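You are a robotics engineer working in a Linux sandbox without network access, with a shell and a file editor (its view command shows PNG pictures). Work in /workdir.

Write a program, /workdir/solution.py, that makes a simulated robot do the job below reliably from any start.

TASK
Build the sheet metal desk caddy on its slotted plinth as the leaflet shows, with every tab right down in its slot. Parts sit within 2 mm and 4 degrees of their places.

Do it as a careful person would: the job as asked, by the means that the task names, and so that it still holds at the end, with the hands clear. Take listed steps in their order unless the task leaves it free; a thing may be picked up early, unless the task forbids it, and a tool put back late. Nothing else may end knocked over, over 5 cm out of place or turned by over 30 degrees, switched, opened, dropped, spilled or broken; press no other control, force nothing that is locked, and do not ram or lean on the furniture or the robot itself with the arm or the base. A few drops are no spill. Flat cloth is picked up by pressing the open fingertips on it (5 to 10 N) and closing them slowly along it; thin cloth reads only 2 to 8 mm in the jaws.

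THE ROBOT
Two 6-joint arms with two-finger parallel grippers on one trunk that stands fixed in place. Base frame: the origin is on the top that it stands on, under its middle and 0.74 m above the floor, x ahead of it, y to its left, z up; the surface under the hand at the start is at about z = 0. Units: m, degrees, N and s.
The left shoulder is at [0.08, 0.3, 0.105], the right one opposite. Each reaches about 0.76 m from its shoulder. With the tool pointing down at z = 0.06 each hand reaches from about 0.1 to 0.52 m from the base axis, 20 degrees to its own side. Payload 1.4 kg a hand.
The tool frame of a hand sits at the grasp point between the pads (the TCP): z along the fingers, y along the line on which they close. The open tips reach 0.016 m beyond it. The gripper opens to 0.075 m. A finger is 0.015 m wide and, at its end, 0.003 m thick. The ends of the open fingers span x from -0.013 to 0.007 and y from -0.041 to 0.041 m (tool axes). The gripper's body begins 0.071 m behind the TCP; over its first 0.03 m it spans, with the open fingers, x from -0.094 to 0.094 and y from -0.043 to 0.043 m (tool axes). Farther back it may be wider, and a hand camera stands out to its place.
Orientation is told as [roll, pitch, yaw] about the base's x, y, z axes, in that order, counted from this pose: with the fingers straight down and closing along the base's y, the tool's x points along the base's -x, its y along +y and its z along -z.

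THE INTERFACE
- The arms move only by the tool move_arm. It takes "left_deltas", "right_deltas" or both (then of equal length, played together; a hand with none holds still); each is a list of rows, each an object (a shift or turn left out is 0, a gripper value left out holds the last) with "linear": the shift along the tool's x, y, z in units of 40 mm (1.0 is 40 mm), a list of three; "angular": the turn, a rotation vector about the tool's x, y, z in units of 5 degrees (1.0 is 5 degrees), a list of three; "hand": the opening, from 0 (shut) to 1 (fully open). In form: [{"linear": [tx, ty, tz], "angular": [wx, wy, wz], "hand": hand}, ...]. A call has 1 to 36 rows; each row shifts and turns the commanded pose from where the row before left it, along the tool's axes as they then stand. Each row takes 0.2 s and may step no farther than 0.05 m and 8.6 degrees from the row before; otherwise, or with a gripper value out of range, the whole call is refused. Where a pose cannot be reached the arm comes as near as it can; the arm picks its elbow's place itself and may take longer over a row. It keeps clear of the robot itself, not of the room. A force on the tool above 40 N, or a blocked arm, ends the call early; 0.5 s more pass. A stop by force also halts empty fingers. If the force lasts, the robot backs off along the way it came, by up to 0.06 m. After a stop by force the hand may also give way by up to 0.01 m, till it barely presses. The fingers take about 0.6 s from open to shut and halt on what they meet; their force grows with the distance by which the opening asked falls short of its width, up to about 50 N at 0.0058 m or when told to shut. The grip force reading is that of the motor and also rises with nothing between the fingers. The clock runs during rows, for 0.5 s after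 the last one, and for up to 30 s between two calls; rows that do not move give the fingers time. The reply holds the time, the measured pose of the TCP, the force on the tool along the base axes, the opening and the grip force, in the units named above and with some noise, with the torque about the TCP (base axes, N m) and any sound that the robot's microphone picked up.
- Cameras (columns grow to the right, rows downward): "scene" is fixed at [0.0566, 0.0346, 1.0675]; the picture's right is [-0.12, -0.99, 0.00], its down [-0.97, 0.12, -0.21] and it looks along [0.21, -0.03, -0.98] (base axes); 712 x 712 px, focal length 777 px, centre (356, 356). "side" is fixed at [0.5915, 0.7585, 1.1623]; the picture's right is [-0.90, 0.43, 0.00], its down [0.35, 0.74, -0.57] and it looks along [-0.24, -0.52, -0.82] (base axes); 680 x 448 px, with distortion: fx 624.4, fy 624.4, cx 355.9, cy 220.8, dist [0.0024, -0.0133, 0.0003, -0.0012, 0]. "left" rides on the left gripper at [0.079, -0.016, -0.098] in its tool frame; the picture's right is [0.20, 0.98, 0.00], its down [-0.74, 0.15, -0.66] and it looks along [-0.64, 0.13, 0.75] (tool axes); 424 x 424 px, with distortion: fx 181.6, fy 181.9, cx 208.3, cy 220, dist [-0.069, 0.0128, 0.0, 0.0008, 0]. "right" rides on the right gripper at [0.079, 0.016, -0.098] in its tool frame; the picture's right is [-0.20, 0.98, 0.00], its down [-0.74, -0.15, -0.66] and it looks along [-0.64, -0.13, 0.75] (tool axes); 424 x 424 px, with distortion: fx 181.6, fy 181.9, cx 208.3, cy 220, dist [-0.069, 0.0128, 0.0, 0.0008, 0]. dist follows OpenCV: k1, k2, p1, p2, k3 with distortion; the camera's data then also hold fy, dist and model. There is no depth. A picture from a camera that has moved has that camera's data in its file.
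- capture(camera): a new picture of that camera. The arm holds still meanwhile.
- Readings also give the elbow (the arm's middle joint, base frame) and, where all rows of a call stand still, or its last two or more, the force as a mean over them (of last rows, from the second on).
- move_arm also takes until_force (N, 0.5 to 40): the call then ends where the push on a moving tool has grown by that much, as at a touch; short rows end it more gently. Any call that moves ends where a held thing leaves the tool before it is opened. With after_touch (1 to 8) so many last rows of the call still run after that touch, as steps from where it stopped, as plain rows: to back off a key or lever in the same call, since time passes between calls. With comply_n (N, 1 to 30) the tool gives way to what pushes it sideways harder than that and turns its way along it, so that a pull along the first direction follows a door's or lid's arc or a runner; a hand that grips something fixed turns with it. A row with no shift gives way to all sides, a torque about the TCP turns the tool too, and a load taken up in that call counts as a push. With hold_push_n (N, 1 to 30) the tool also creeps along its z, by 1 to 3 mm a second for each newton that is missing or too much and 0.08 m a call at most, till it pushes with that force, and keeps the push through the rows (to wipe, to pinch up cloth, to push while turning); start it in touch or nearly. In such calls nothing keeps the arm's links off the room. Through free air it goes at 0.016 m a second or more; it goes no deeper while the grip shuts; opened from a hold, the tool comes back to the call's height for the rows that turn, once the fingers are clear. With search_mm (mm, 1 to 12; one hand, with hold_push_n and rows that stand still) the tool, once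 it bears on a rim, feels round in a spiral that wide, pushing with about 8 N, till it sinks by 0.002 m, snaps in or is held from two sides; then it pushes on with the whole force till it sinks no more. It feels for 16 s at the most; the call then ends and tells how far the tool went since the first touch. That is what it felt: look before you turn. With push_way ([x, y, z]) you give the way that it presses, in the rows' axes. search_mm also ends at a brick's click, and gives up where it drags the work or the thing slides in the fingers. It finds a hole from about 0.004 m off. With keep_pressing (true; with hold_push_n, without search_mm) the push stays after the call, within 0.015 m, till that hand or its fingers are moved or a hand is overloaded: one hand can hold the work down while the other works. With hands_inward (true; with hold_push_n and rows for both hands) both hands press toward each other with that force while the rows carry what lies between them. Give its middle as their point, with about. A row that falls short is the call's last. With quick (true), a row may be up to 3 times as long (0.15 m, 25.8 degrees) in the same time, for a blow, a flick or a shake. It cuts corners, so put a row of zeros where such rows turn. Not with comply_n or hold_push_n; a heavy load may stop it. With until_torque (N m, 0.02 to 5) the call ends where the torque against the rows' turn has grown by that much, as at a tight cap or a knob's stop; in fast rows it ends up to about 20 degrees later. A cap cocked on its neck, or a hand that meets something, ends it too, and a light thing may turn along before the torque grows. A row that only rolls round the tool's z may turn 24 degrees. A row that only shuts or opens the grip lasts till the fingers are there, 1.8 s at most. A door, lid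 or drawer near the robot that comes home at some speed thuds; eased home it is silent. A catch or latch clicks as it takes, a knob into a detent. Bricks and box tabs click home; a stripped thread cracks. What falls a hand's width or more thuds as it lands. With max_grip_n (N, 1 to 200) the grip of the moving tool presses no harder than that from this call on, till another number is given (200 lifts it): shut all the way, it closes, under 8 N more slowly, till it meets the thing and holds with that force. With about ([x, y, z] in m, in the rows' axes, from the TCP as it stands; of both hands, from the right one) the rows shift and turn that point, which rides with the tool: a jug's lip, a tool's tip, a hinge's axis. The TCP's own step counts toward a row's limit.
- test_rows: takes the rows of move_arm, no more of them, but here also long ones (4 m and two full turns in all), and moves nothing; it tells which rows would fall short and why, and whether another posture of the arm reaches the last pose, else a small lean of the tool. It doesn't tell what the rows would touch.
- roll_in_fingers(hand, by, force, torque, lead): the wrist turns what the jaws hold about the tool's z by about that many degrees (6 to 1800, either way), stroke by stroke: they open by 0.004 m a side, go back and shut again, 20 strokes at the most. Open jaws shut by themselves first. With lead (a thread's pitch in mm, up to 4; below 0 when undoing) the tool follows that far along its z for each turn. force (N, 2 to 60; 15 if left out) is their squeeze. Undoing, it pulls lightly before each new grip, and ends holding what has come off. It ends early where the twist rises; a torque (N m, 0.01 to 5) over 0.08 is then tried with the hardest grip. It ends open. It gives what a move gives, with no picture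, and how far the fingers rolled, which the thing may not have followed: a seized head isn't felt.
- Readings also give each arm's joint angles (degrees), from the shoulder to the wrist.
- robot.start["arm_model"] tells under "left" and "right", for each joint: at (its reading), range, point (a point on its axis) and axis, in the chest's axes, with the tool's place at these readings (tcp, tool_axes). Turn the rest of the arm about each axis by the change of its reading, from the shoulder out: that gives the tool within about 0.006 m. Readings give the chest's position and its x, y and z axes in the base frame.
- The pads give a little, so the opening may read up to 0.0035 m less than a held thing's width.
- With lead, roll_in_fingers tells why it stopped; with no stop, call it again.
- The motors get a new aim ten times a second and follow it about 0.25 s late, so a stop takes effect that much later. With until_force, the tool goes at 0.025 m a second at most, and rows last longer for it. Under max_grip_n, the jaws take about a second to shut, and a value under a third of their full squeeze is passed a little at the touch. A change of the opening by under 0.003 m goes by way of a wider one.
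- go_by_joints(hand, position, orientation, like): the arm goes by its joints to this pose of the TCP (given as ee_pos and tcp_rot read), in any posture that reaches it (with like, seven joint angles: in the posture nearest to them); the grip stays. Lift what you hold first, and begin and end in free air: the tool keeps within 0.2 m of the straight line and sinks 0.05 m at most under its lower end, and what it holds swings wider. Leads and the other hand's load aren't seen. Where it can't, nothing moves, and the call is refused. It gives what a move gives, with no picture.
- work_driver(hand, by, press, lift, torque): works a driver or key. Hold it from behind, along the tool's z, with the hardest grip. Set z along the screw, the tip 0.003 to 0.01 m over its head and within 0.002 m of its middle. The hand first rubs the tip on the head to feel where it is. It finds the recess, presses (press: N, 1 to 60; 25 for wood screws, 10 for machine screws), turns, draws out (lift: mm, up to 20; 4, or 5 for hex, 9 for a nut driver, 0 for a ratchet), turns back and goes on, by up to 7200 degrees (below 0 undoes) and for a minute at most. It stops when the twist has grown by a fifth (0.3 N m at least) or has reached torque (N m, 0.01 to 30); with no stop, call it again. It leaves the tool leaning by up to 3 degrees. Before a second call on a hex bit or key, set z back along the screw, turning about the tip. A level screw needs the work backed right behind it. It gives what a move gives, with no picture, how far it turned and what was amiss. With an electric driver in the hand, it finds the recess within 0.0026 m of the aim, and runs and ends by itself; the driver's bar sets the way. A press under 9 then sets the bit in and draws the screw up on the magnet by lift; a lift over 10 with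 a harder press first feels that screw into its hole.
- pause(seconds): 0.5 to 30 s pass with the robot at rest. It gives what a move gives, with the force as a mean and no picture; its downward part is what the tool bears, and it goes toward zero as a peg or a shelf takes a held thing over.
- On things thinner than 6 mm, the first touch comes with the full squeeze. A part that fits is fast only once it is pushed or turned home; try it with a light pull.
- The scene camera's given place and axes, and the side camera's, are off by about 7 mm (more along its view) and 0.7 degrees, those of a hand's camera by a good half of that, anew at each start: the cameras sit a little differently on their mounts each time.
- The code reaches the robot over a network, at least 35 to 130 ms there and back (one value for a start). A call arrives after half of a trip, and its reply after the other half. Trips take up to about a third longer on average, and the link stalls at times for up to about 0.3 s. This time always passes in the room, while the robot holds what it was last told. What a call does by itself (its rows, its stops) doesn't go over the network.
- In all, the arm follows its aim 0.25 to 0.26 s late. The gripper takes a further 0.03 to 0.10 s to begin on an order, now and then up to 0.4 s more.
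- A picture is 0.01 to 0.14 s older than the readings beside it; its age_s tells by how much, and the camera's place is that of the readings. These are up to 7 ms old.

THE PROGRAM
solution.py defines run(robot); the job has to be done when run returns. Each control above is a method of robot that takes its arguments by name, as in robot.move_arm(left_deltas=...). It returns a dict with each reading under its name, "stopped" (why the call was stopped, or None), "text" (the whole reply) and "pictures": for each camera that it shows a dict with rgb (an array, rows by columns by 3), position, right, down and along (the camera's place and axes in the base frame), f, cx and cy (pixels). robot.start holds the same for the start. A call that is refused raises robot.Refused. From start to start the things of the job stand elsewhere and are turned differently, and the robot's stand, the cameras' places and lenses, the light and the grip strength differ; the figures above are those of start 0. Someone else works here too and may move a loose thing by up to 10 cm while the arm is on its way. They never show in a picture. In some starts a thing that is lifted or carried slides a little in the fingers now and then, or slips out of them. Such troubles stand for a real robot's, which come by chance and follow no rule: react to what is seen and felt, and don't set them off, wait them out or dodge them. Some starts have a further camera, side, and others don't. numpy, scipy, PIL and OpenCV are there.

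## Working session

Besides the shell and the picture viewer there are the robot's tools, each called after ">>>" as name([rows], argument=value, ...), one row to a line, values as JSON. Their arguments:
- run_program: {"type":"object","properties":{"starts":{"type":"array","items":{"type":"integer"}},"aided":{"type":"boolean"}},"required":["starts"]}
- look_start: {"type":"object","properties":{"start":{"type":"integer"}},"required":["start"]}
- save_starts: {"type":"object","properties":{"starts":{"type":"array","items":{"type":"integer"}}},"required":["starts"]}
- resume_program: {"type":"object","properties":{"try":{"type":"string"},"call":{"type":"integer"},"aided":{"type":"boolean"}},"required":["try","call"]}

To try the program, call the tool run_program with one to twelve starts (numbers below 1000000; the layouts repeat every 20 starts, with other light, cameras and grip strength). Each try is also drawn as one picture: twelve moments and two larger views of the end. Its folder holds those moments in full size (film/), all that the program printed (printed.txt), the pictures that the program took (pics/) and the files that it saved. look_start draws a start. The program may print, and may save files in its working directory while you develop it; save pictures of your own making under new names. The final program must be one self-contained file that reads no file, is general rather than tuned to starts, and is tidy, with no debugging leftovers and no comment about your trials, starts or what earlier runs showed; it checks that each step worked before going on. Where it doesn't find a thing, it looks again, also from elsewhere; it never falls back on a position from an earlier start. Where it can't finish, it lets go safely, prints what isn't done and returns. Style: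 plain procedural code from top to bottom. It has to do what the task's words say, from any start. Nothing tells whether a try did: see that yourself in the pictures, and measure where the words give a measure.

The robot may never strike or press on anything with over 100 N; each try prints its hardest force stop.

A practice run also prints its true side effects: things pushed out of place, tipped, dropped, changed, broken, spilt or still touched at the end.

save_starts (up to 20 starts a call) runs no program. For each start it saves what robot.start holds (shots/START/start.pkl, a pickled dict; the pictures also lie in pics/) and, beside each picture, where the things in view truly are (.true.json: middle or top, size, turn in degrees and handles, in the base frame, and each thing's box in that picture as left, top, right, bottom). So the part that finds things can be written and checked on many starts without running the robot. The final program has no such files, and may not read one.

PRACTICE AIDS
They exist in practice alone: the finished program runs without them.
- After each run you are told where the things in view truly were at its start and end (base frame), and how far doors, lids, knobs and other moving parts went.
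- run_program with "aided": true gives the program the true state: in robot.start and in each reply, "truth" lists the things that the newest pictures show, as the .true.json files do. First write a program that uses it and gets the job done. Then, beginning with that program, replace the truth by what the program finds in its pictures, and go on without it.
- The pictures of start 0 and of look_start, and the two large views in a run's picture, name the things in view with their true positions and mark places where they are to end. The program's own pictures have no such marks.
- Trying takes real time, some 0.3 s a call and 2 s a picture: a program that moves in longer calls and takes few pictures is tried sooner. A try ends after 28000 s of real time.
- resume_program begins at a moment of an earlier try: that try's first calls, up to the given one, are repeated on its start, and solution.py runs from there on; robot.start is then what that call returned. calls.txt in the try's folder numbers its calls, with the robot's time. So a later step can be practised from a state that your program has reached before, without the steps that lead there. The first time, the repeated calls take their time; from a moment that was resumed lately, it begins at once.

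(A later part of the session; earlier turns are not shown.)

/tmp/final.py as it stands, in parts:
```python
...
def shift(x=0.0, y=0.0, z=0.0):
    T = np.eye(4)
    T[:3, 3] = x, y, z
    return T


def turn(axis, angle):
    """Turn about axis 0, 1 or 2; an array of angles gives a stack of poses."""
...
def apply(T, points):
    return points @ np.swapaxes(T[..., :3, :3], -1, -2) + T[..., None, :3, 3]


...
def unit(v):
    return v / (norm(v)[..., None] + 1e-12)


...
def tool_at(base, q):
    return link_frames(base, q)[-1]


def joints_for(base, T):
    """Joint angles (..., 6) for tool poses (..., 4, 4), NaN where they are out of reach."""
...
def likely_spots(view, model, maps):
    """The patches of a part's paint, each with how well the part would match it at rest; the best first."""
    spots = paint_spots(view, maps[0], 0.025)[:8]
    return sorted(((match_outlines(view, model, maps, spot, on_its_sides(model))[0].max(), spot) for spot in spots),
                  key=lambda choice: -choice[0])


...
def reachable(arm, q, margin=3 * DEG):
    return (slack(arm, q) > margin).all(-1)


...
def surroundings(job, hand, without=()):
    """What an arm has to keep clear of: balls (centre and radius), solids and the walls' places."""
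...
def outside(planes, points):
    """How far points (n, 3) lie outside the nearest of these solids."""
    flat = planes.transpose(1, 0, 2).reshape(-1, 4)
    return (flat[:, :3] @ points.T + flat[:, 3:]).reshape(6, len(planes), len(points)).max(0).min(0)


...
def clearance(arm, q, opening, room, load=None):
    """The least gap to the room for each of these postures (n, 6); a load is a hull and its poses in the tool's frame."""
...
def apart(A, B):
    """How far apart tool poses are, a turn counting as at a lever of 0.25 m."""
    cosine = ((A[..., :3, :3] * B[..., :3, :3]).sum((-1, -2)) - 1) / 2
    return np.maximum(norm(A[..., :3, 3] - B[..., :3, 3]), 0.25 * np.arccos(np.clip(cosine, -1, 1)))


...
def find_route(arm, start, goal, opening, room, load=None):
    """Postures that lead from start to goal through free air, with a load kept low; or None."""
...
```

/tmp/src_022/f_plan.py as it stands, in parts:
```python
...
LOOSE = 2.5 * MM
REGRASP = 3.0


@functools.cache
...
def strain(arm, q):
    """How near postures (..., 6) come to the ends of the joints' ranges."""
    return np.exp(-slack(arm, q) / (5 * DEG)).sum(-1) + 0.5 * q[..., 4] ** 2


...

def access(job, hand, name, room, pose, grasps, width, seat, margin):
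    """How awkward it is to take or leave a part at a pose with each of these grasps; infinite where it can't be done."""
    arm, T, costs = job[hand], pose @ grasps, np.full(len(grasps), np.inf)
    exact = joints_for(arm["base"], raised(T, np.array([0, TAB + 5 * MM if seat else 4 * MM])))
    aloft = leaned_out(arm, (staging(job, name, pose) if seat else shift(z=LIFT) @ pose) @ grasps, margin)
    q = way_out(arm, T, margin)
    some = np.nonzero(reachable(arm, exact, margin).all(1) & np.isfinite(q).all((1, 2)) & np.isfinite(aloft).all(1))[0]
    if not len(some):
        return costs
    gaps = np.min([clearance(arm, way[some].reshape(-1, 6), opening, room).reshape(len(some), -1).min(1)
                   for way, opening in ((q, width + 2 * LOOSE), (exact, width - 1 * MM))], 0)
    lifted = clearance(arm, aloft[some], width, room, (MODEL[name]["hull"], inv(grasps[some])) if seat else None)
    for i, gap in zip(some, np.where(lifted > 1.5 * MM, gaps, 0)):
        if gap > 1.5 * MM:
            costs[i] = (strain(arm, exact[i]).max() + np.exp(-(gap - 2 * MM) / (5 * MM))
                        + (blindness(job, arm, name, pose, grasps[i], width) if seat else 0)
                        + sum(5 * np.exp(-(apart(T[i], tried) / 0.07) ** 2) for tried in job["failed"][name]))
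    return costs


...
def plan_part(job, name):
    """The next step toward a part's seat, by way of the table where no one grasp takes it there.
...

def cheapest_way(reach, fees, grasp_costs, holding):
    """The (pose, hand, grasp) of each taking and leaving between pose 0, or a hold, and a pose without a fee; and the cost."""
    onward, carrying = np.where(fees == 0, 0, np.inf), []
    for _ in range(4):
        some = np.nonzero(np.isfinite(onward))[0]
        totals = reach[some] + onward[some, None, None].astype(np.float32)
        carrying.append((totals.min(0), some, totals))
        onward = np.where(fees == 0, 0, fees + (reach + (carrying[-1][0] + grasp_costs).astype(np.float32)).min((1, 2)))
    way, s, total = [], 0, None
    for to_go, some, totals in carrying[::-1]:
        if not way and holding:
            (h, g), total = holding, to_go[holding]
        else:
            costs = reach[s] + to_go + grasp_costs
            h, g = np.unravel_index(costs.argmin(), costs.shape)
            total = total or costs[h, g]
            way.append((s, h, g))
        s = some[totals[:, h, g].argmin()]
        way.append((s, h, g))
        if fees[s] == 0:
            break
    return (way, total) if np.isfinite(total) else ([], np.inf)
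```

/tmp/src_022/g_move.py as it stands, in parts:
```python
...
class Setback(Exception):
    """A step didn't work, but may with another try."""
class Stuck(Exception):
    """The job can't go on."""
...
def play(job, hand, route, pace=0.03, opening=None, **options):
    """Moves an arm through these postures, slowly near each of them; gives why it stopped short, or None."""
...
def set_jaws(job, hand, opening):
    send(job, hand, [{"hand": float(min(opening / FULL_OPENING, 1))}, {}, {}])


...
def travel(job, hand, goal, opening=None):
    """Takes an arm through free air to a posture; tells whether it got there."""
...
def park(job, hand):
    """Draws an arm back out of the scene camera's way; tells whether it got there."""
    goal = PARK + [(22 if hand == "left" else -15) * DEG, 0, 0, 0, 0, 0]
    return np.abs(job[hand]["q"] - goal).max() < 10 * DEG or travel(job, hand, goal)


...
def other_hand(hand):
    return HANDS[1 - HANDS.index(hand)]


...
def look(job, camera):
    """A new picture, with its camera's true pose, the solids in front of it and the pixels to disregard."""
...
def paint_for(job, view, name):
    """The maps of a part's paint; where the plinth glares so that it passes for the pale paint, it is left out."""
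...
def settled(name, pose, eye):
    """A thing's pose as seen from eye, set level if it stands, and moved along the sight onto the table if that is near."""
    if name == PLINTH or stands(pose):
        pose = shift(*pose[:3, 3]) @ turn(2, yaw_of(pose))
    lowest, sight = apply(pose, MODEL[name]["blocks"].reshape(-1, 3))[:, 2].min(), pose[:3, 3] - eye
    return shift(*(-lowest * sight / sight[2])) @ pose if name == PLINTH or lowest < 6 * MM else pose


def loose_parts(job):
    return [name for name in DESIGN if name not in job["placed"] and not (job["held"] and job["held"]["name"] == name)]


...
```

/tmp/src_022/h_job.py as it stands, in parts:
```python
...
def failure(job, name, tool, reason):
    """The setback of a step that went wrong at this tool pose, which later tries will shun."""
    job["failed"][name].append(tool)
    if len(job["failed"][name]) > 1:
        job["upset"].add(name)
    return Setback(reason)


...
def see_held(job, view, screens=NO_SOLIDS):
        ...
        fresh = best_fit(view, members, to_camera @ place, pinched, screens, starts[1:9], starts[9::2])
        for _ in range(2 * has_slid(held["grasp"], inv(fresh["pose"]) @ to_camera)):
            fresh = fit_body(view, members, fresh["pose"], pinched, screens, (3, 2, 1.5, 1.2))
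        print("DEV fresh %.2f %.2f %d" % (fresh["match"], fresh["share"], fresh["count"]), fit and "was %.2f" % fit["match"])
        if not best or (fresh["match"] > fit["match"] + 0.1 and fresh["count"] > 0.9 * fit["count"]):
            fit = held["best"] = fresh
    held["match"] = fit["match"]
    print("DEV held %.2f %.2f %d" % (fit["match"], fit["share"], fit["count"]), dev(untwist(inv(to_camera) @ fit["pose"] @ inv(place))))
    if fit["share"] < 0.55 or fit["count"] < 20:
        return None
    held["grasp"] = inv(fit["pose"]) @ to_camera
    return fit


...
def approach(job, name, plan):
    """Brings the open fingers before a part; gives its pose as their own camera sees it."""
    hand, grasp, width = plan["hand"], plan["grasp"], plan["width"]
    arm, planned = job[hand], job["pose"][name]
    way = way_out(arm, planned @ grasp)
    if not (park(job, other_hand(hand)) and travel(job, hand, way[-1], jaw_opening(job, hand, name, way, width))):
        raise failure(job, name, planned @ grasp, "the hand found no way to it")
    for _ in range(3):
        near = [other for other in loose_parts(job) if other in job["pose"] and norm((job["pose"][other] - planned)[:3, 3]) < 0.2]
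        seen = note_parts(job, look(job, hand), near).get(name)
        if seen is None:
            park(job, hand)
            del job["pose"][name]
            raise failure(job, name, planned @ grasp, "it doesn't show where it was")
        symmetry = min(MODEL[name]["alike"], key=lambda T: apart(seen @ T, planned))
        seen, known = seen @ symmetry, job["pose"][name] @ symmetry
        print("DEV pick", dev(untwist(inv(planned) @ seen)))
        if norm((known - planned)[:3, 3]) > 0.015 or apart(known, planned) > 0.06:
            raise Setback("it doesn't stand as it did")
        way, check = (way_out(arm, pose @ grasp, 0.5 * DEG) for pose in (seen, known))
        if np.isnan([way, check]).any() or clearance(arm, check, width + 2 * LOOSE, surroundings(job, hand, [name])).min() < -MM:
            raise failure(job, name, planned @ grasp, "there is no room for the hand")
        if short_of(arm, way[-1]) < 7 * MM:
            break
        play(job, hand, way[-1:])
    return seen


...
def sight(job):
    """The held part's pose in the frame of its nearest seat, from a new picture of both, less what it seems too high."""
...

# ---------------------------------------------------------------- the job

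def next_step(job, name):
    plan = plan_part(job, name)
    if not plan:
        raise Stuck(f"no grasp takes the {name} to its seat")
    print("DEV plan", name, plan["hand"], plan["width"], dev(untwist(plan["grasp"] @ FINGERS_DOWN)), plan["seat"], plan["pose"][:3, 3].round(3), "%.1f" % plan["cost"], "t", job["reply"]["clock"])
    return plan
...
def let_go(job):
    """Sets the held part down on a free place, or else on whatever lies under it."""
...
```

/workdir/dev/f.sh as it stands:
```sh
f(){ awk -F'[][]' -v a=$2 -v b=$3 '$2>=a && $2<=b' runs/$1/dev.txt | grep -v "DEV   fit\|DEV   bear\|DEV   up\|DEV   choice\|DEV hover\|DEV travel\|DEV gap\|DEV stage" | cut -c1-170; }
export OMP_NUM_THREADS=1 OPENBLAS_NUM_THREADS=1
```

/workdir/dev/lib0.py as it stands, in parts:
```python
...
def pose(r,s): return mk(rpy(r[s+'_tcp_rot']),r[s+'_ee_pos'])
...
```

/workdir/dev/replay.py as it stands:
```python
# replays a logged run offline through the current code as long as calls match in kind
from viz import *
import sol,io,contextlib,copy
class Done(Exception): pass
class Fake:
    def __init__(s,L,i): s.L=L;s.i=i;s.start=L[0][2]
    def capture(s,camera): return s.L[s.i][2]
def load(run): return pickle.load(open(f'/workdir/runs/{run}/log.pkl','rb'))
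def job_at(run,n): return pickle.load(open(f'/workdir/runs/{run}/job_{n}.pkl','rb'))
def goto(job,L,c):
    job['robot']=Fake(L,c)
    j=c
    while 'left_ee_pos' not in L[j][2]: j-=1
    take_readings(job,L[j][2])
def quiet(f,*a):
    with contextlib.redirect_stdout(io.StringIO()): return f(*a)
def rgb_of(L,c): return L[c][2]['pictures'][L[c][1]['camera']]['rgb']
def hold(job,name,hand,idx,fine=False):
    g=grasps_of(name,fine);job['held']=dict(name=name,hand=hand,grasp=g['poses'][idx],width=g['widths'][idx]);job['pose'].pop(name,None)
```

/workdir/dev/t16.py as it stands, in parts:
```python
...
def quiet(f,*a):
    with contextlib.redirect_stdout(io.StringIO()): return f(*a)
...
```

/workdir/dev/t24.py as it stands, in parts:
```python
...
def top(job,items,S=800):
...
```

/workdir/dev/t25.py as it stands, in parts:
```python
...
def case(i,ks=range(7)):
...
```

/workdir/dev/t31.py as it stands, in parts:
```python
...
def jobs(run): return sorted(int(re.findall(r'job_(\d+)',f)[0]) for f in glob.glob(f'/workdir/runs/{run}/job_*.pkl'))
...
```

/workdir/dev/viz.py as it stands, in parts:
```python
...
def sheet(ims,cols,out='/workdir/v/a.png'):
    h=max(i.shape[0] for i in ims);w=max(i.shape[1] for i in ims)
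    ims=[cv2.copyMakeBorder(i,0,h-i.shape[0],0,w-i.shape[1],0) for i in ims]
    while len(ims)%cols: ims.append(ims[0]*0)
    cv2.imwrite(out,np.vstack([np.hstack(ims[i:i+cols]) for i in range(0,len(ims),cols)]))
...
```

View /workdir/v/a.png

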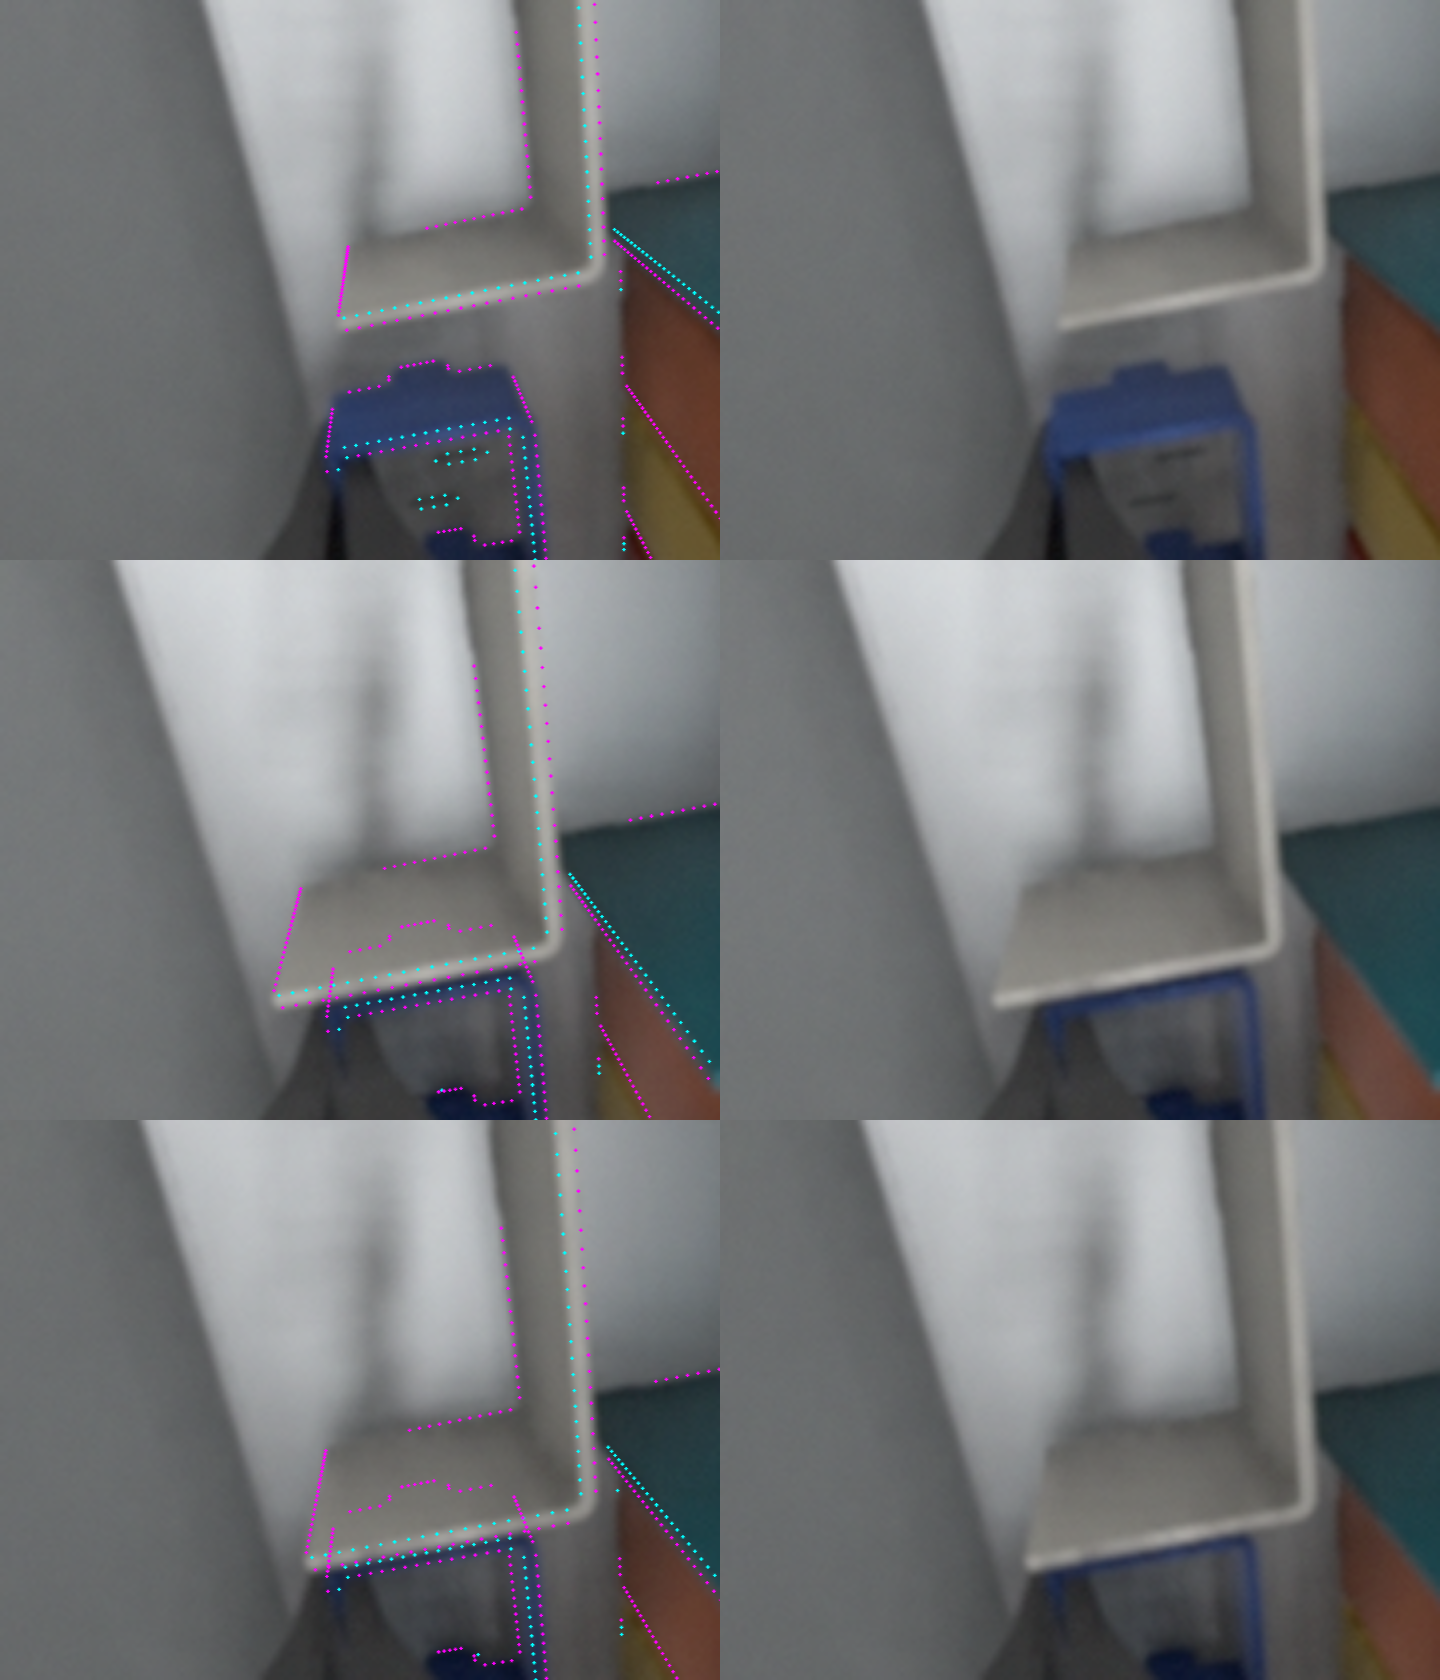

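```bash
cd /workdir/dev && . ./f.sh; cd ..; f 022_start45 86 93 | grep lies; f 022_start51 353 360 | grep lies; f 022_start52 160 212 | grep "lies\|note clip\|plan" | cut -c1-150; grep -n "scene" runs/022_start45/calls.txt | tail -1;  grep -n "scene" runs/022_start51/calls.txt | tail -1; cd dev; python - <<'EOF'
from replay import *
ims=[]
for run,c,box in (('022_start45',88,None),('022_start51',355,None),('022_start52',200,None),('022_start52',208,None)):
    L=load(run)
    while L[c][0]!='capture': c+=1
    im=rgb_of(L,c)[...,::-1];ims.append(cv2.resize((255*(im/255)**.75).astype(np.uint8),(700,700),interpolation=cv2.INTER_CUBIC))
sheet(ims,2)
EOF
```

```text
[92] DEV lies [ 0.1888 -0.2547  0.0162] [ 1.   -0.02  0.  ] [[ 0.1532 -0.2751  0.0164]]
[359] DEV lies [ 0.4327 -0.0033  0.0224] [-1.    0.01  0.05] [[ 0.4385 -0.0088  0.0228]]
[161] DEV note clip well scene old 0.98 0.83 [0.3311 0.2274 0.0097]
[161] DEV plan short pen tube left 0.032 [  0.     4.26  43.55 -29.36 -29.36 -86.48] True [0.277 0.076 0.018] 2.2 t 272.2
[167] DEV note clip well scene old 0.98 0.84 [0.3312 0.2274 0.0095]
[167] DEV plan short pen tube left 0.032 [  0.     4.26  43.55 -29.36 -29.36 -86.48] True [0.277 0.076 0.018] 2.1 t 293.3
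[174] DEV plan short pen tube left 0.032 [ -0.37   4.22  45.23 -29.61 -29.55 -87.21] True [0.277 0.076 0.018] 1.5 t 309.3
[198] DEV note clip well scene old 0.98 0.83 [0.3311 0.2274 0.0096]
[198] DEV plan clip well left 0.002 [  1.81 -17.    21.76  23.49   0.   178.46] True [ 0.284 -0.012  0.018] 1.7 t 340.8
[200] DEV note clip well left new None None
[202] DEV note clip well scene new 0.98 0.83 [0.3311 0.2274 0.0097]
[202] DEV plan clip well left 0.002 [ -1.81  17.    21.76   0.   -15.     0.  ] True [ 0.284 -0.012  0.018] 1.8 t 354.3
[204] DEV note clip well left new None None
[206] DEV note clip well scene new False False
[208] DEV note clip well left new False False
[210] DEV note clip well left new False False
[210] DEV lies [0.3341 0.2292 0.0098] [-0.   -0.5   0.86] [[0.3301 0.2296 0.0167]]
[211] DEV plan clip well left 0.002 [  1.81 -17.    21.76  23.49   0.   178.46] True [ 0.284 -0.012  0.018] 1.8 t 386.3
```

View /workdir/v/a.png

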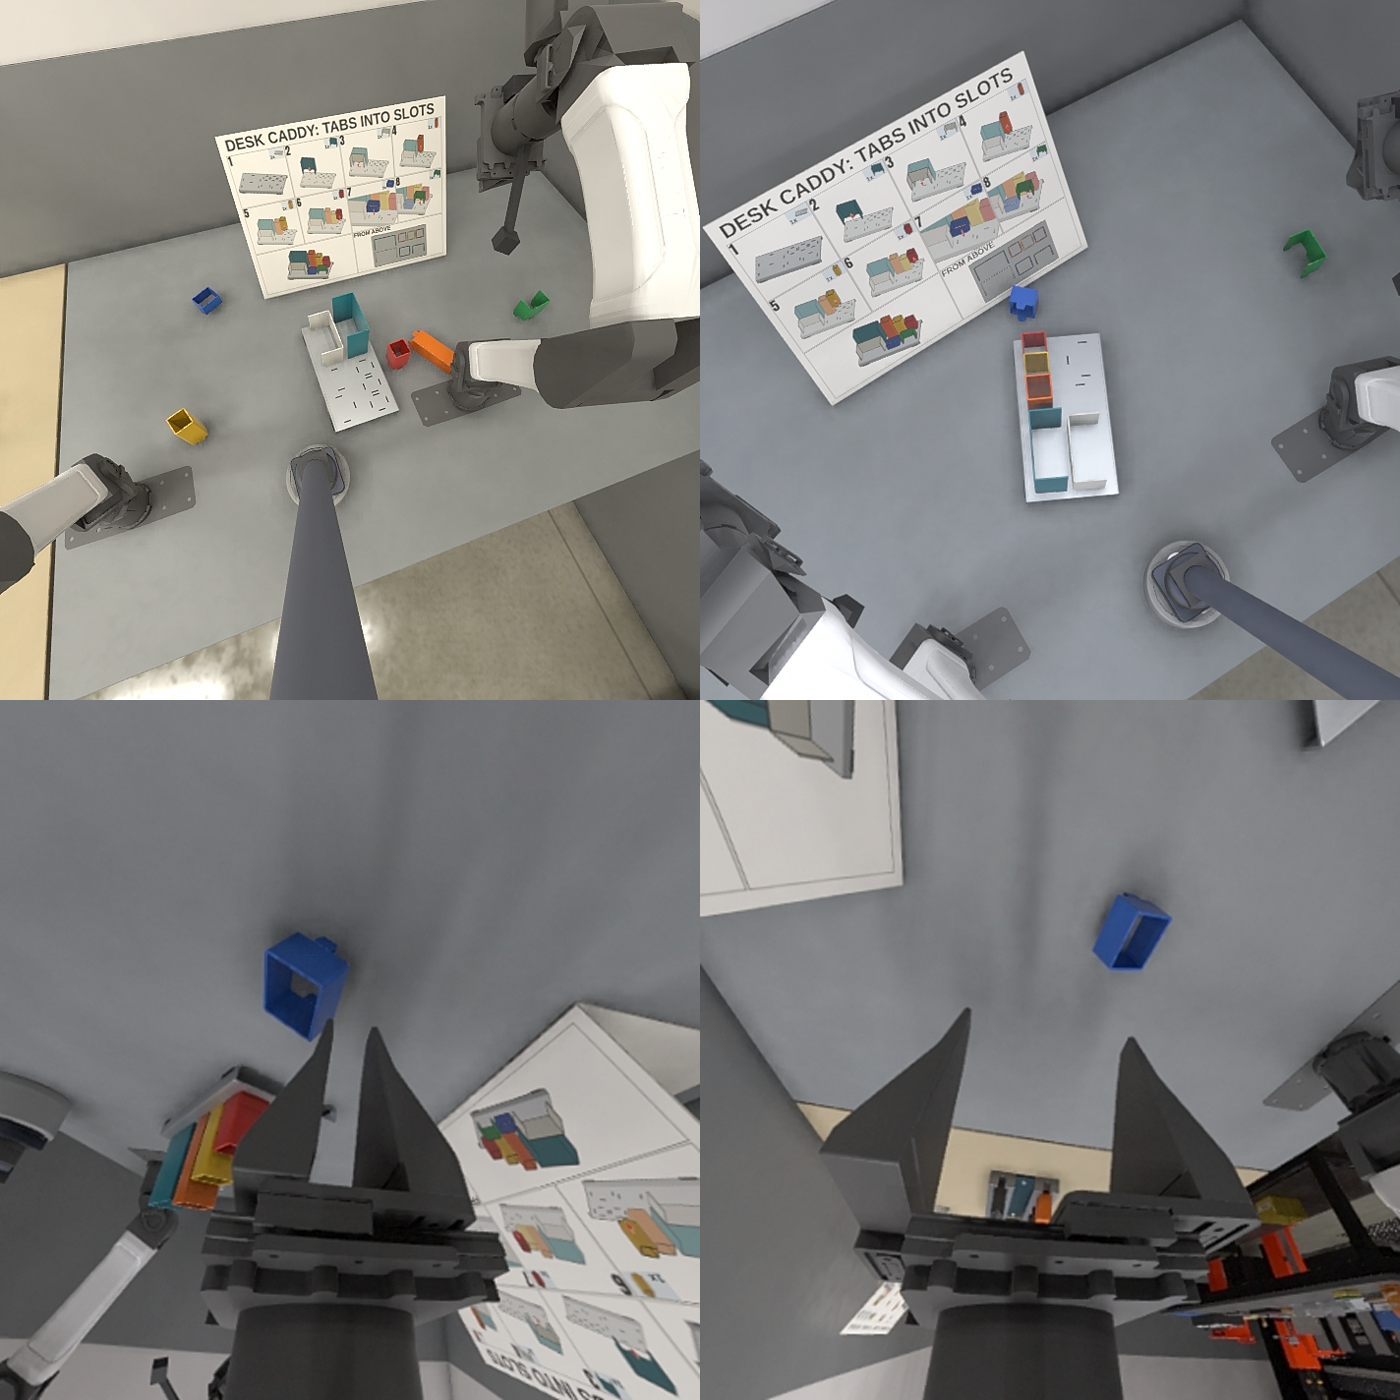

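```bash
cd /workdir && . dev/f.sh; f 022_start52 0 165 | grep "note clip\|plan\|The\|INJ" | cut -c1-150 | uniq -f4 | head -40
```

```text
[21] DEV note clip well scene new 0.99 1.00 [0.3139 0.2083 0.0075]
[21] DEV plan tall letter pocket left 0.002 [  0.   19.5  80.    0.    0.  180. ] True [ 0.201 -0.043  0.018] 1.2 t 47.6
[23] DEV note clip well left old 0.83 1.00 [0.3064 0.215  0.0068]
[25] DEV note clip well left old 0.90 1.00 [0.3058 0.2163 0.0077]
[30] DEV plan tall letter pocket left 0.002 [  -3.43   19.7    79.21   -0.7    -0.17 -179.73] True [ 0.201 -0.043  0.018] 0.4 t 63.4
[46] DEV note clip well scene old 0.98 1.00 [0.3139 0.2083 0.0076]
[46] DEV plan note pocket right 0.002 [ 42.    -6.44  45.    -0.    -0.   -90.  ] True [ 0.239 -0.073  0.018] 1.2 t 89.3
[55] DEV plan note pocket right 0.002 [ 42.24  -4.12  45.36  -0.04   0.4  -90.2 ] True [ 0.239 -0.073  0.018] 0.0 t 102.5
[76] DEV note clip well scene old 0.98 1.00 [0.3139 0.2083 0.0074]
[76] DEV plan tall pen tube right 0.032 [ 0.  0. 85.  0. -0. 90.] True [0.235 0.015 0.018] 1.4 t 124.7
[85] DEV plan tall pen tube right 0.032 [-0.29 -0.87 85.56 -0.67 -1.26 89.96] True [0.235 0.015 0.018] 1.3 t 146.8
[99] DEV note clip well scene old 0.98 1.00 [0.3139 0.2083 0.0075]
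[99] DEV plan middle pen tube left 0.032 [  0.    11.32  64.47 -17.65 -17.65 -88.74] True [0.257 0.046 0.018] 1.5 t 168.0
[101] DEV note clip well left old 0.91 1.00 [0.311  0.2119 0.0068]
[107] DEV plan middle pen tube left 0.032 [ -0.19  10.14  61.69 -17.55 -16.31 -88.38] True [0.257 0.046 0.018] 1.0 t 183.8
[108] INJECT drop middle pen tube 10/12 [0.27  0.075 0.051]
[110] The middle pen tube: it slipped out of the fingers.
[112] DEV note clip well scene new 0.98 0.84 [0.3311 0.2274 0.0094]
[117] DEV plan middle pen tube left 0.032 [  -4.95    0.     39.95   68.88   -0.   -166.3 ] True [0.257 0.046 0.018] 2.3 t 220.7
[119] DEV note clip well left new None None
[126] DEV plan middle pen tube left 0.032 [  -5.59    0.21   39.09   67.92    0.12 -166.41] True [0.257 0.046 0.018] 0.5 t 233.6
[161] DEV note clip well scene old 0.98 0.83 [0.3311 0.2274 0.0097]
[161] DEV plan short pen tube left 0.032 [  0.     4.26  43.55 -29.36 -29.36 -86.48] True [0.277 0.076 0.018] 2.2 t 272.2
[165] The short pen tube: it doesn't stand as it did.
```

```bash
cd /workdir && . dev/f.sh; f 022_start52 110 117 | grep "lies\|spot"; for r in 022_start49:135:205 022_start51:215:278 022_start56:355:419; do IFS=: read a b c <<< "$r"; echo $a; f $a $b $c | grep "sight\|The\|plan" | awk '{$2="";print}' | sed 's/\[ */[/g; s/ *\]/]/g' | cut -c1-125; done
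```

```text
[112] DEV spot middle pen tube 0.99 [0.241 0.181 0.025]
[116] DEV lies [0.2414 0.1505 0.0163] [-1.   -0.02  0.02] [[0.2404 0.1815 0.0169]]
[116] DEV spot middle pen tube 0.75 [0.194 0.561 0.025]
022_start49
[135]  middle pen tube: it has slid in the fingers.
[135]  plan middle pen tube left 0.032 [-1.77 -0.16 62.04 0.68 -36.72 1.13] True [0.234 -0.026 0.018] 1.1 t 219.2
[137]  sight [-11.49 -0.77 21.34 -0.33 1.29 0.14] tips [-11.67 -0.82 21.34] F [-0.4 4.4 -3.]
[142]  sight [0.33 -1.86 8.14 0.74 -0.68 0.27] tips [0.42 -1.75 8.14] F [-0.7 -0.6 5.6]
[147]  sight [1.02 2.21 8.62 0.01 -0.04 -0.04] tips [1.02 2.21 8.62] F [-0.3 -0.7 3.5]
[152]  sight [1.75 0.56 8.05 -0.06 -0.39 -0.76] tips [1.8 0.56 8.05] F [-0.1 0.1 4.8]
[157]  sight [-0.31 0.16 8.41 -0.15 0.23 -0.15] tips [-0.34 0.14 8.41] F [-0.7 1.6 4.5]
[162]  sight [1.34 -1.26 8.09 0.54 -0.04 0.61] tips [1.35 -1.19 8.09] F [-0.1 -0.4 2.5]
[169]  sight [0.61 0.93 8.02 -0.42 -0.49 -0.1] tips [0.68 0.87 8.02] F [-0.8 -0.3 3.]
[174]  sight [0.59 0.26 8.11 -0.06 0.31 -0.45] tips [0.55 0.26 8.11] F [-1.2 -0.3 5.8]
[179]  sight [1.08 0.77 8.12 -0.06 -0.26 -0.02] tips [1.11 0.76 8.12] F [0.8 -0.7 2.3]
[184]  sight [1.07 -0.97 7.81 0.62 0.06 0.75] tips [1.07 -0.88 7.81] F [-0.3 -1. 3.9]
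[190]  sight [-0.09 0.37 8.24 -0.35 -0.06 -0.58] tips [-0.08 0.32 8.24] F [-1.1 -1.3 5.3]
[195]  sight [0.95 0.08 8.14 -0.35 0.19 -0.09] tips [0.92 0.03 8.14] F [0. -0.3 4.4]
[200]  sight [0.76 -1.95 7.96 0.43 0.08 0.43] tips [0.75 -1.89 7.96] F [-0.5 -1.1 6.]
[203]  middle pen tube: its tabs didn't find their slots.
[203]  plan middle pen tube left 0.032 [-2.71 -0.33 62.49 0.8 -38.07 1.03] True [0.235 -0.025 0.018] 5.7 t 283.6
[205]  sight [-11.5 -0.55 25. 0.02 1.38 -0.3] tips [-11.69 -0.55 25.] F [0.2 -1.7 0.7]
022_start51
[215]  plan middle pen tube left 0.002 [-1.32 14.95 75.61 -1.2 -29.81 -0.34] True [0.333 0.025 0.018] 0.6 t 318.4
[217]  sight [-0.36 13.28 27.42 0.43 0.93 0.86] tips [-0.49 13.34 27.42] F [-2.1 1.9 -0.8]
[221]  sight [0.46 0.71 8.64 -0.29 0.29 -0.08] tips [0.42 0.67 8.64] F [3.5 -1.7 4.9]
[226]  sight [1.78 -1.33 8.07 0.12 -0.62 -0.23] tips [1.86 -1.31 8.07] F [1.5 -1.9 3.4]
[231]  sight [-0.47 1.74 7.94 0.32 -0.33 -0.17] tips [-0.42 1.79 7.94] F [4. -0.5 3.5]
[236]  sight [-0.62 2. 7.98 0.35 -0.12 0.24] tips [-0.61 2.05 7.98] F [2.4 -0.9 7.2]
[241]  sight [0.65 0.33 8.22 -0.02 -0.02 -0.39] tips [0.65 0.33 8.22] F [2.5 -0.8 6.3]
[246]  sight [0.99 -0.49 8.1 0.12 -0.18 -0.24] tips [1.02 -0.47 8.1] F [-0.4 1.4 3.]
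[251]  sight [0.73 -0.9 8.16 -0.14 -0.22 -0.05] tips [0.76 -0.92 8.16] F [2.4 -0.3 5.1]
[256]  sight [-0.42 1.97 8.02 0.18 0.05 -0.17] tips [-0.43 2. 8.02] F [2.5 -1.1 5.4]
[260]  sight [-0.44 -1.22 8.15 -0.12 -0.13 0.07] tips [-0.42 -1.24 8.16] F [0.1 -1.1 3.8]
[265]  sight [-0.36 -0.19 8.1 0.24 0.15 0.13] tips [-0.38 -0.15 8.1] F [-1.5 2. 3.6]
[269]  sight [1.01 0.43 8.18 -0.29 -0.08 0.23] tips [1.02 0.39 8.18] F [2. -0.5 4.4]
[274]  sight [0.88 0.54 8.02 0.22 0.09 0.13] tips [0.86 0.58 8.02] F [1.5 -1. 3.5]
[277]  middle pen tube: its tabs didn't find their slots.
[277]  plan middle pen tube left 0.002 [-1.57 15.07 75.74 -1.13 -29.82 -0.46] True [0.333 0.029 0.018] 5.5 t 378.9
022_start56
[358]  plan ticket pocket left 0.002 [2.78 15.05 30.91 -45.41 0.19 -173.47] True [0.376 -0.118 0.018] 0.8 t 613.3
[360]  sight [-4.51 -5.59 26.64 -0.52 -0.7 -0.61] tips [-4.41 -5.67 26.64] F [-5.1 4.9 -2.4]
[364]  sight [-1.57 0.18 8.42 -0.36 -0.03 -0.27] tips [-1.57 0.13 8.42] F [2.4 -2.6 4.2]
[369]  sight [-1.2 -1.67 7.14 -0.14 0.9 0.33] tips [-1.33 -1.69 7.14] F [2.5 -2.1 3.2]
[374]  sight [0.16 -1.42 7.53 -0.07 0.41 0.56] tips [0.1 -1.43 7.53] F [0.6 -0.3 4.9]
[378]  sight [-0.88 0.65 8.35 0.09 0.38 0.11] tips [-0.93 0.66 8.35] F [3.1 -2.2 3.1]
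[383]  sight [-1.03 0.61 8.02 -0.2 0.23 -0.2] tips [-1.06 0.58 8.02] F [-1.5 1.5 2.2]
[387]  sight [-1.22 -0.36 8.04 0.14 0.22 -0.06] tips [-1.25 -0.34 8.04] F [2.5 -2.8 3.5]
[392]  sight [0.02 -0.64 7.92 -0.1 -0.08 0.02] tips [0.03 -0.65 7.92] F [2.2 -0.5 4.9]
[397]  sight [-1.28 -1.86 7.77 -0.24 -0.02 0.25] tips [-1.28 -1.89 7.77] F [1.9 -1.7 4.1]
[401]  sight [0.4 2.22 8.24 0.23 -0.09 0.37] tips [0.41 2.25 8.24] F [1.9 -1.2 4.2]
[406]  sight [-0.53 -0.26 7.94 -0.37 0.03 -0.06] tips [-0.53 -0.32 7.94] F [1.9 -1.9 3.8]
[410]  sight [-0.19 0.69 8.34 0.13 -0.06 -0.06] tips [-0.18 0.71 8.34] F [4.1 -3. 4.]
[415]  sight [-0.98 -1.15 7.76 -0.19 0.02 -0.08] tips [-0.98 -1.18 7.76] F [2.3 -1.4 4.7]
[418]  ticket pocket: its tabs didn't find their slots.
[418]  plan ticket pocket left 0.002 [2.93 15.13 31.08 -46.13 -0.1 -173.24] True [0.38 -0.111 0.018] 5.7 t 673.9
```

```bash
cd /workdir && . dev/f.sh; cat > dev/ed.py <<'EOF'
def sub(f,a,b):
    f='/workdir/src/'+f;s=open(f).read();assert s.count(a)==1,(f,a,s.count(a));open(f,'w').write(s.replace(a,b))
EOF
cd dev; python - <<'EOF'
from ed import sub
sub('h_job.py','''    if fit["share"] < 0.55 or fit["count"] < 20:
        return None
    held["grasp"]''','''    if fit["share"] < (0.4 if best and held["best"] is best else 0.55) or fit["count"] < 20:
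        return None
    held["grasp"]''')
sub('g_move.py','''    lowest, sight = apply(pose, MODEL[name]["blocks"].reshape(-1, 3))[:, 2].min(), pose[:3, 3] - eye
    return shift(*(-lowest * sight / sight[2])) @ pose if name == PLINTH or lowest < 6 * MM else pose
''','''    lowest, sight = apply(pose, MODEL[name]["blocks"].reshape(-1, 3))[:, 2].min(), unit(pose[:3, 3] - eye)
    # A flat sight tells the height well, so then it's rather the camera's own height that is off.
    way = sight * sight[2] + [0, 0, 0.3 * (1 - sight[2] ** 2) ** 4]
    return shift(*(-lowest * way / way[2])) @ pose if name == PLINTH or lowest < 6 * MM else pose
''')
sub('h_job.py','''            raise Setback("it doesn't stand as it did")''','''            raise failure(job, name, planned @ grasp, "it doesn't stand as it did")''')
sub('f_plan.py','''def cheapest_way(''','''def plan_nudge(job, name):
    """The hand and the postures for a push with the shut fingers that gets a part out of a tight place; or None."""
    points, choices = apply(job["pose"][name], MODEL[name]["cloud"]), []
    foot = np.r_[points.mean(0)[:2], points[:, 2].min() + 24 * MM]
    leans = np.concatenate([turn(axis, np.array([0, -15, 15, -30, 30]) * DEG) for axis in (0, 1)])[1:]
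    attitudes = (turn(2, np.arange(0, 360, 22.5) * DEG)[:, None] @ leans @ FINGERS_DOWN).reshape(-1, 1, 4, 4)
    for hand, heading in itertools.product(HANDS, turn(2, np.arange(0, 360, 15) * DEG)):
        arm, room = job[hand], surroundings(job, hand, [name])
        gaps = [min((cdist(moved, room["balls"][:, :3]) - room["balls"][:, 3]).min(), outside(room["planes"], moved).min())
                for moved in points + np.linspace(0, NUDGE, 5)[:, None, None] * heading[:3, 0]]
        along, aside, _ = ((points - foot) @ heading[:3, :3]).T
        back = along[np.abs(aside) < 15 * MM].min() - 15 * MM
        T = [shift(*foot) @ heading @ shift(x) for x in back + np.linspace(0, NUDGE + 8 * MM, 4)] @ attitudes
        q = joints_for(arm["base"], T)
        some = np.nonzero(reachable(arm, q).all(1))[0]
        if len(some) and min(gaps) > min(gaps[0], 4 * MM) - 2 * MM:
            free = np.minimum(clearance(arm, q[some].reshape(-1, 6), 0.0, room).reshape(len(some), -1).min(1),
                              clearance(arm, q[some, 0], 0.0, surroundings(job, hand)) + 3 * MM)
            choices += [(strain(arm, q[i]).max() + 3 * np.exp(-gap / (5 * MM)) - gaps[-1] / 0.01 + shunned(job, name, T[i, 0]), hand, q[i])
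                        for i, gap in zip(some, free) if gap > 3 * MM]
    return min(choices, key=lambda choice: choice[0])[1:] if choices else None


def cheapest_way(''')
sub('f_plan.py','''REGRASP = 3.0
''','''REGRASP = 3.0
NUDGE = 45 * MM
''')
sub('f_plan.py','''                        + sum(5 * np.exp(-(apart(T[i], tried) / 0.07) ** 2) for tried in job["failed"][name]))
''','''                        + shunned(job, name, T[i]))
''')
sub('f_plan.py','''def access(job,''','''def shunned(job, name, tool):
    """The cost of a tool pose for being like those at which the work on this part went wrong."""
    return sum(5 * np.exp(-(apart(tool, tried) / 0.07) ** 2) for tried in job["failed"][name])


def access(job,''')
sub('h_job.py','''# ---------------------------------------------------------------- the job

def next_step(job, name):
    plan = plan_part(job, name)
    if not plan:
        raise Stuck(f"no grasp takes the {name} to its seat")
''','''def nudge(job, name):
    """Pushes a part along the table, out of a place where no grasp gets at it."""
    push = plan_nudge(job, name)
    if not push:
        raise Stuck(f"no hand gets at the {name}")
    hand, way = push
    start, end = tool_at(job[hand]["base"], way[[0, -1]])
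    print("DEV nudge", hand, start[:3, 3].round(3), end[:3, 3].round(3), start[:3, 2].round(2))
    set_jaws(job, hand, 0)
    if park(job, other_hand(hand)) and travel(job, hand, way[0]):
        play(job, hand, way[1:], until_force=14)
        play(job, hand, way[:1])
        job["pose"][name] = shift(*(end - start)[:3, 3]) @ job["pose"][name]
        job["upset"].add(name)
    raise failure(job, name, start, "no grasp got at it, so it needs a push and a new look")


# ---------------------------------------------------------------- the job

def next_step(job, name):
    plan = plan_part(job, name)
    if not plan and job["held"]:
        let_go(job)
        raise Setback("it can't be carried on as it is held")
    if not plan:
        nudge(job, name)
''')
EOF
cat > t41.py <<'EOF'
from t31 import *
from t24 import top
import t25
ims=[]
def show(job,n):
    t=time.time();p=quiet(plan_part,job,n);print(n,'plan',p and p['cost'],'%.0f s'%(time.time()-t),end=' ')
    for k in range(4):
        if p: break
        t=time.time();r=plan_nudge(job,n)
        if not r: print('no nudge');break
        h,q=r;arm=job[h];T=tool_at(arm['base'],q);route=find_route(arm,arm['q'],q[0],0.,surroundings(job,h))
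        if k==0: ims.append(top(job,[(arm,q,0.,None)],560))
        job['failed'][n].append(T[0]);job['pose'][n]=shift(*unit(T[-1,:3,3]-T[0,:3,3])*NUDGE)@job['pose'][n]
        p=quiet(plan_part,job,n);print('| nudge',h,unit(T[-1,:3,3]-T[0,:3,3]).round(1),'route',route is not None,'then',p and round(p['cost'],1),'%.0f s'%(time.time()-t),end=' ',flush=True)
    print()
for run,n,calls in (('022_start45','tall pen tube',(88,90,92)),('022_start51','clip well',(355,357,359)),('020_start14','middle pen tube',(326,328,330)),('020_start16','tall letter pocket',(33,35,37))):
    L=load(run);job=job_at(run,max(j for j in jobs(run) if j<calls[0]));job['pose'].pop(n,None);views=[];q0={h:job[h]['q'] for h in HANDS}
    for c in calls: goto(job,L,c);views.append(look(job,L[c][1]['camera']))
    for h in HANDS: job[h]['q']=q0[h]
    quiet(note_parts,job,views[0],[m for m in loose_parts(job) if m!=n])
    spot=likely_spots(views[0],MODEL[n],paint_for(job,views[0],n))[0][1]
    T=quiet(find_lying,views,MODEL[n],[paint_for(job,v,n) for v in views],spot);job['pose'][n]=settled(n,T,T[:3,3]+[0,0,1])
    show(job,n)
for i in (33,65,98,114):
    job,n,r=t25.case(i);show(job,n)
sheet(ims,3)
EOF
python t41.py
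```

```text
tall pen tube plan None 2 s no nudge

clip well plan None 3 s no nudge

middle pen tube plan None 3 s no nudge

tall letter pocket plan None 4 s no nudge

tall letter pocket plan None 2 s | nudge right [-0.9  0.5  0. ] route True then None 5 s | nudge left [ 0.7  0.7 -0. ] route True then None 6 s | nudge right [0.3 1.  0. ] route True then 18.1 13 s 
short pen tube plan None 3 s | nudge right [-0.9 -0.5 -0. ] route True then None 9 s | nudge right [-0.5 -0.9  0. ] route True then None 7 s | nudge right [ 0.  1. -0.] route True then None 4 s no nudge

tall letter pocket plan None 2 s | nudge left [ 0.9 -0.5 -0. ] route True then None 4 s | nudge right [ 0.3 -1.   0. ] route True then None 4 s | nudge right [-0.3  1.  -0. ] route True then None 3 s | nudge right [ 1.  -0.3  0. ] route True then None 4 s 
clip well plan None 2 s no nudge
```

```bash
cd /workdir/dev && . ./f.sh; sed -i "s/job\['pose'\].pop(n,None);views=\[\]/job['pose'].pop(n,None);job['floor']=0.;views=[]/" t41.py; python t41.py
```

```text
tall pen tube plan None 2 s | nudge right [-0.  1. -0.] route True then None 3 s no nudge

clip well plan None 3 s | nudge right [0. 1. 0.] route True then 13.5 11 s 
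middle pen tube plan None 3 s no nudge

tall letter pocket plan 13.694207023014767 11 s 
tall letter pocket plan None 2 s | nudge right [-0.9  0.5  0. ] route True then None 5 s | nudge left [ 0.7  0.7 -0. ] route True then None 5 s | nudge right [0.3 1.  0. ] route True then 18.1 10 s 
short pen tube plan None 2 s | nudge right [-0.9 -0.5 -0. ] route True then None 7 s | nudge right [-0.5 -0.9  0. ] route True then None 6 s | nudge right [ 0.  1. -0.] route True then None 4 s no nudge

tall letter pocket plan None 2 s | nudge left [ 0.9 -0.5 -0. ] route True then None 4 s | nudge right [ 0.3 -1.   0. ] route True then None 6 s | nudge right [-0.3  1.  -0. ] route True then None 5 s | nudge right [ 1.  -0.3  0. ] route True then None 5 s 
clip well plan None 2 s no nudge
```

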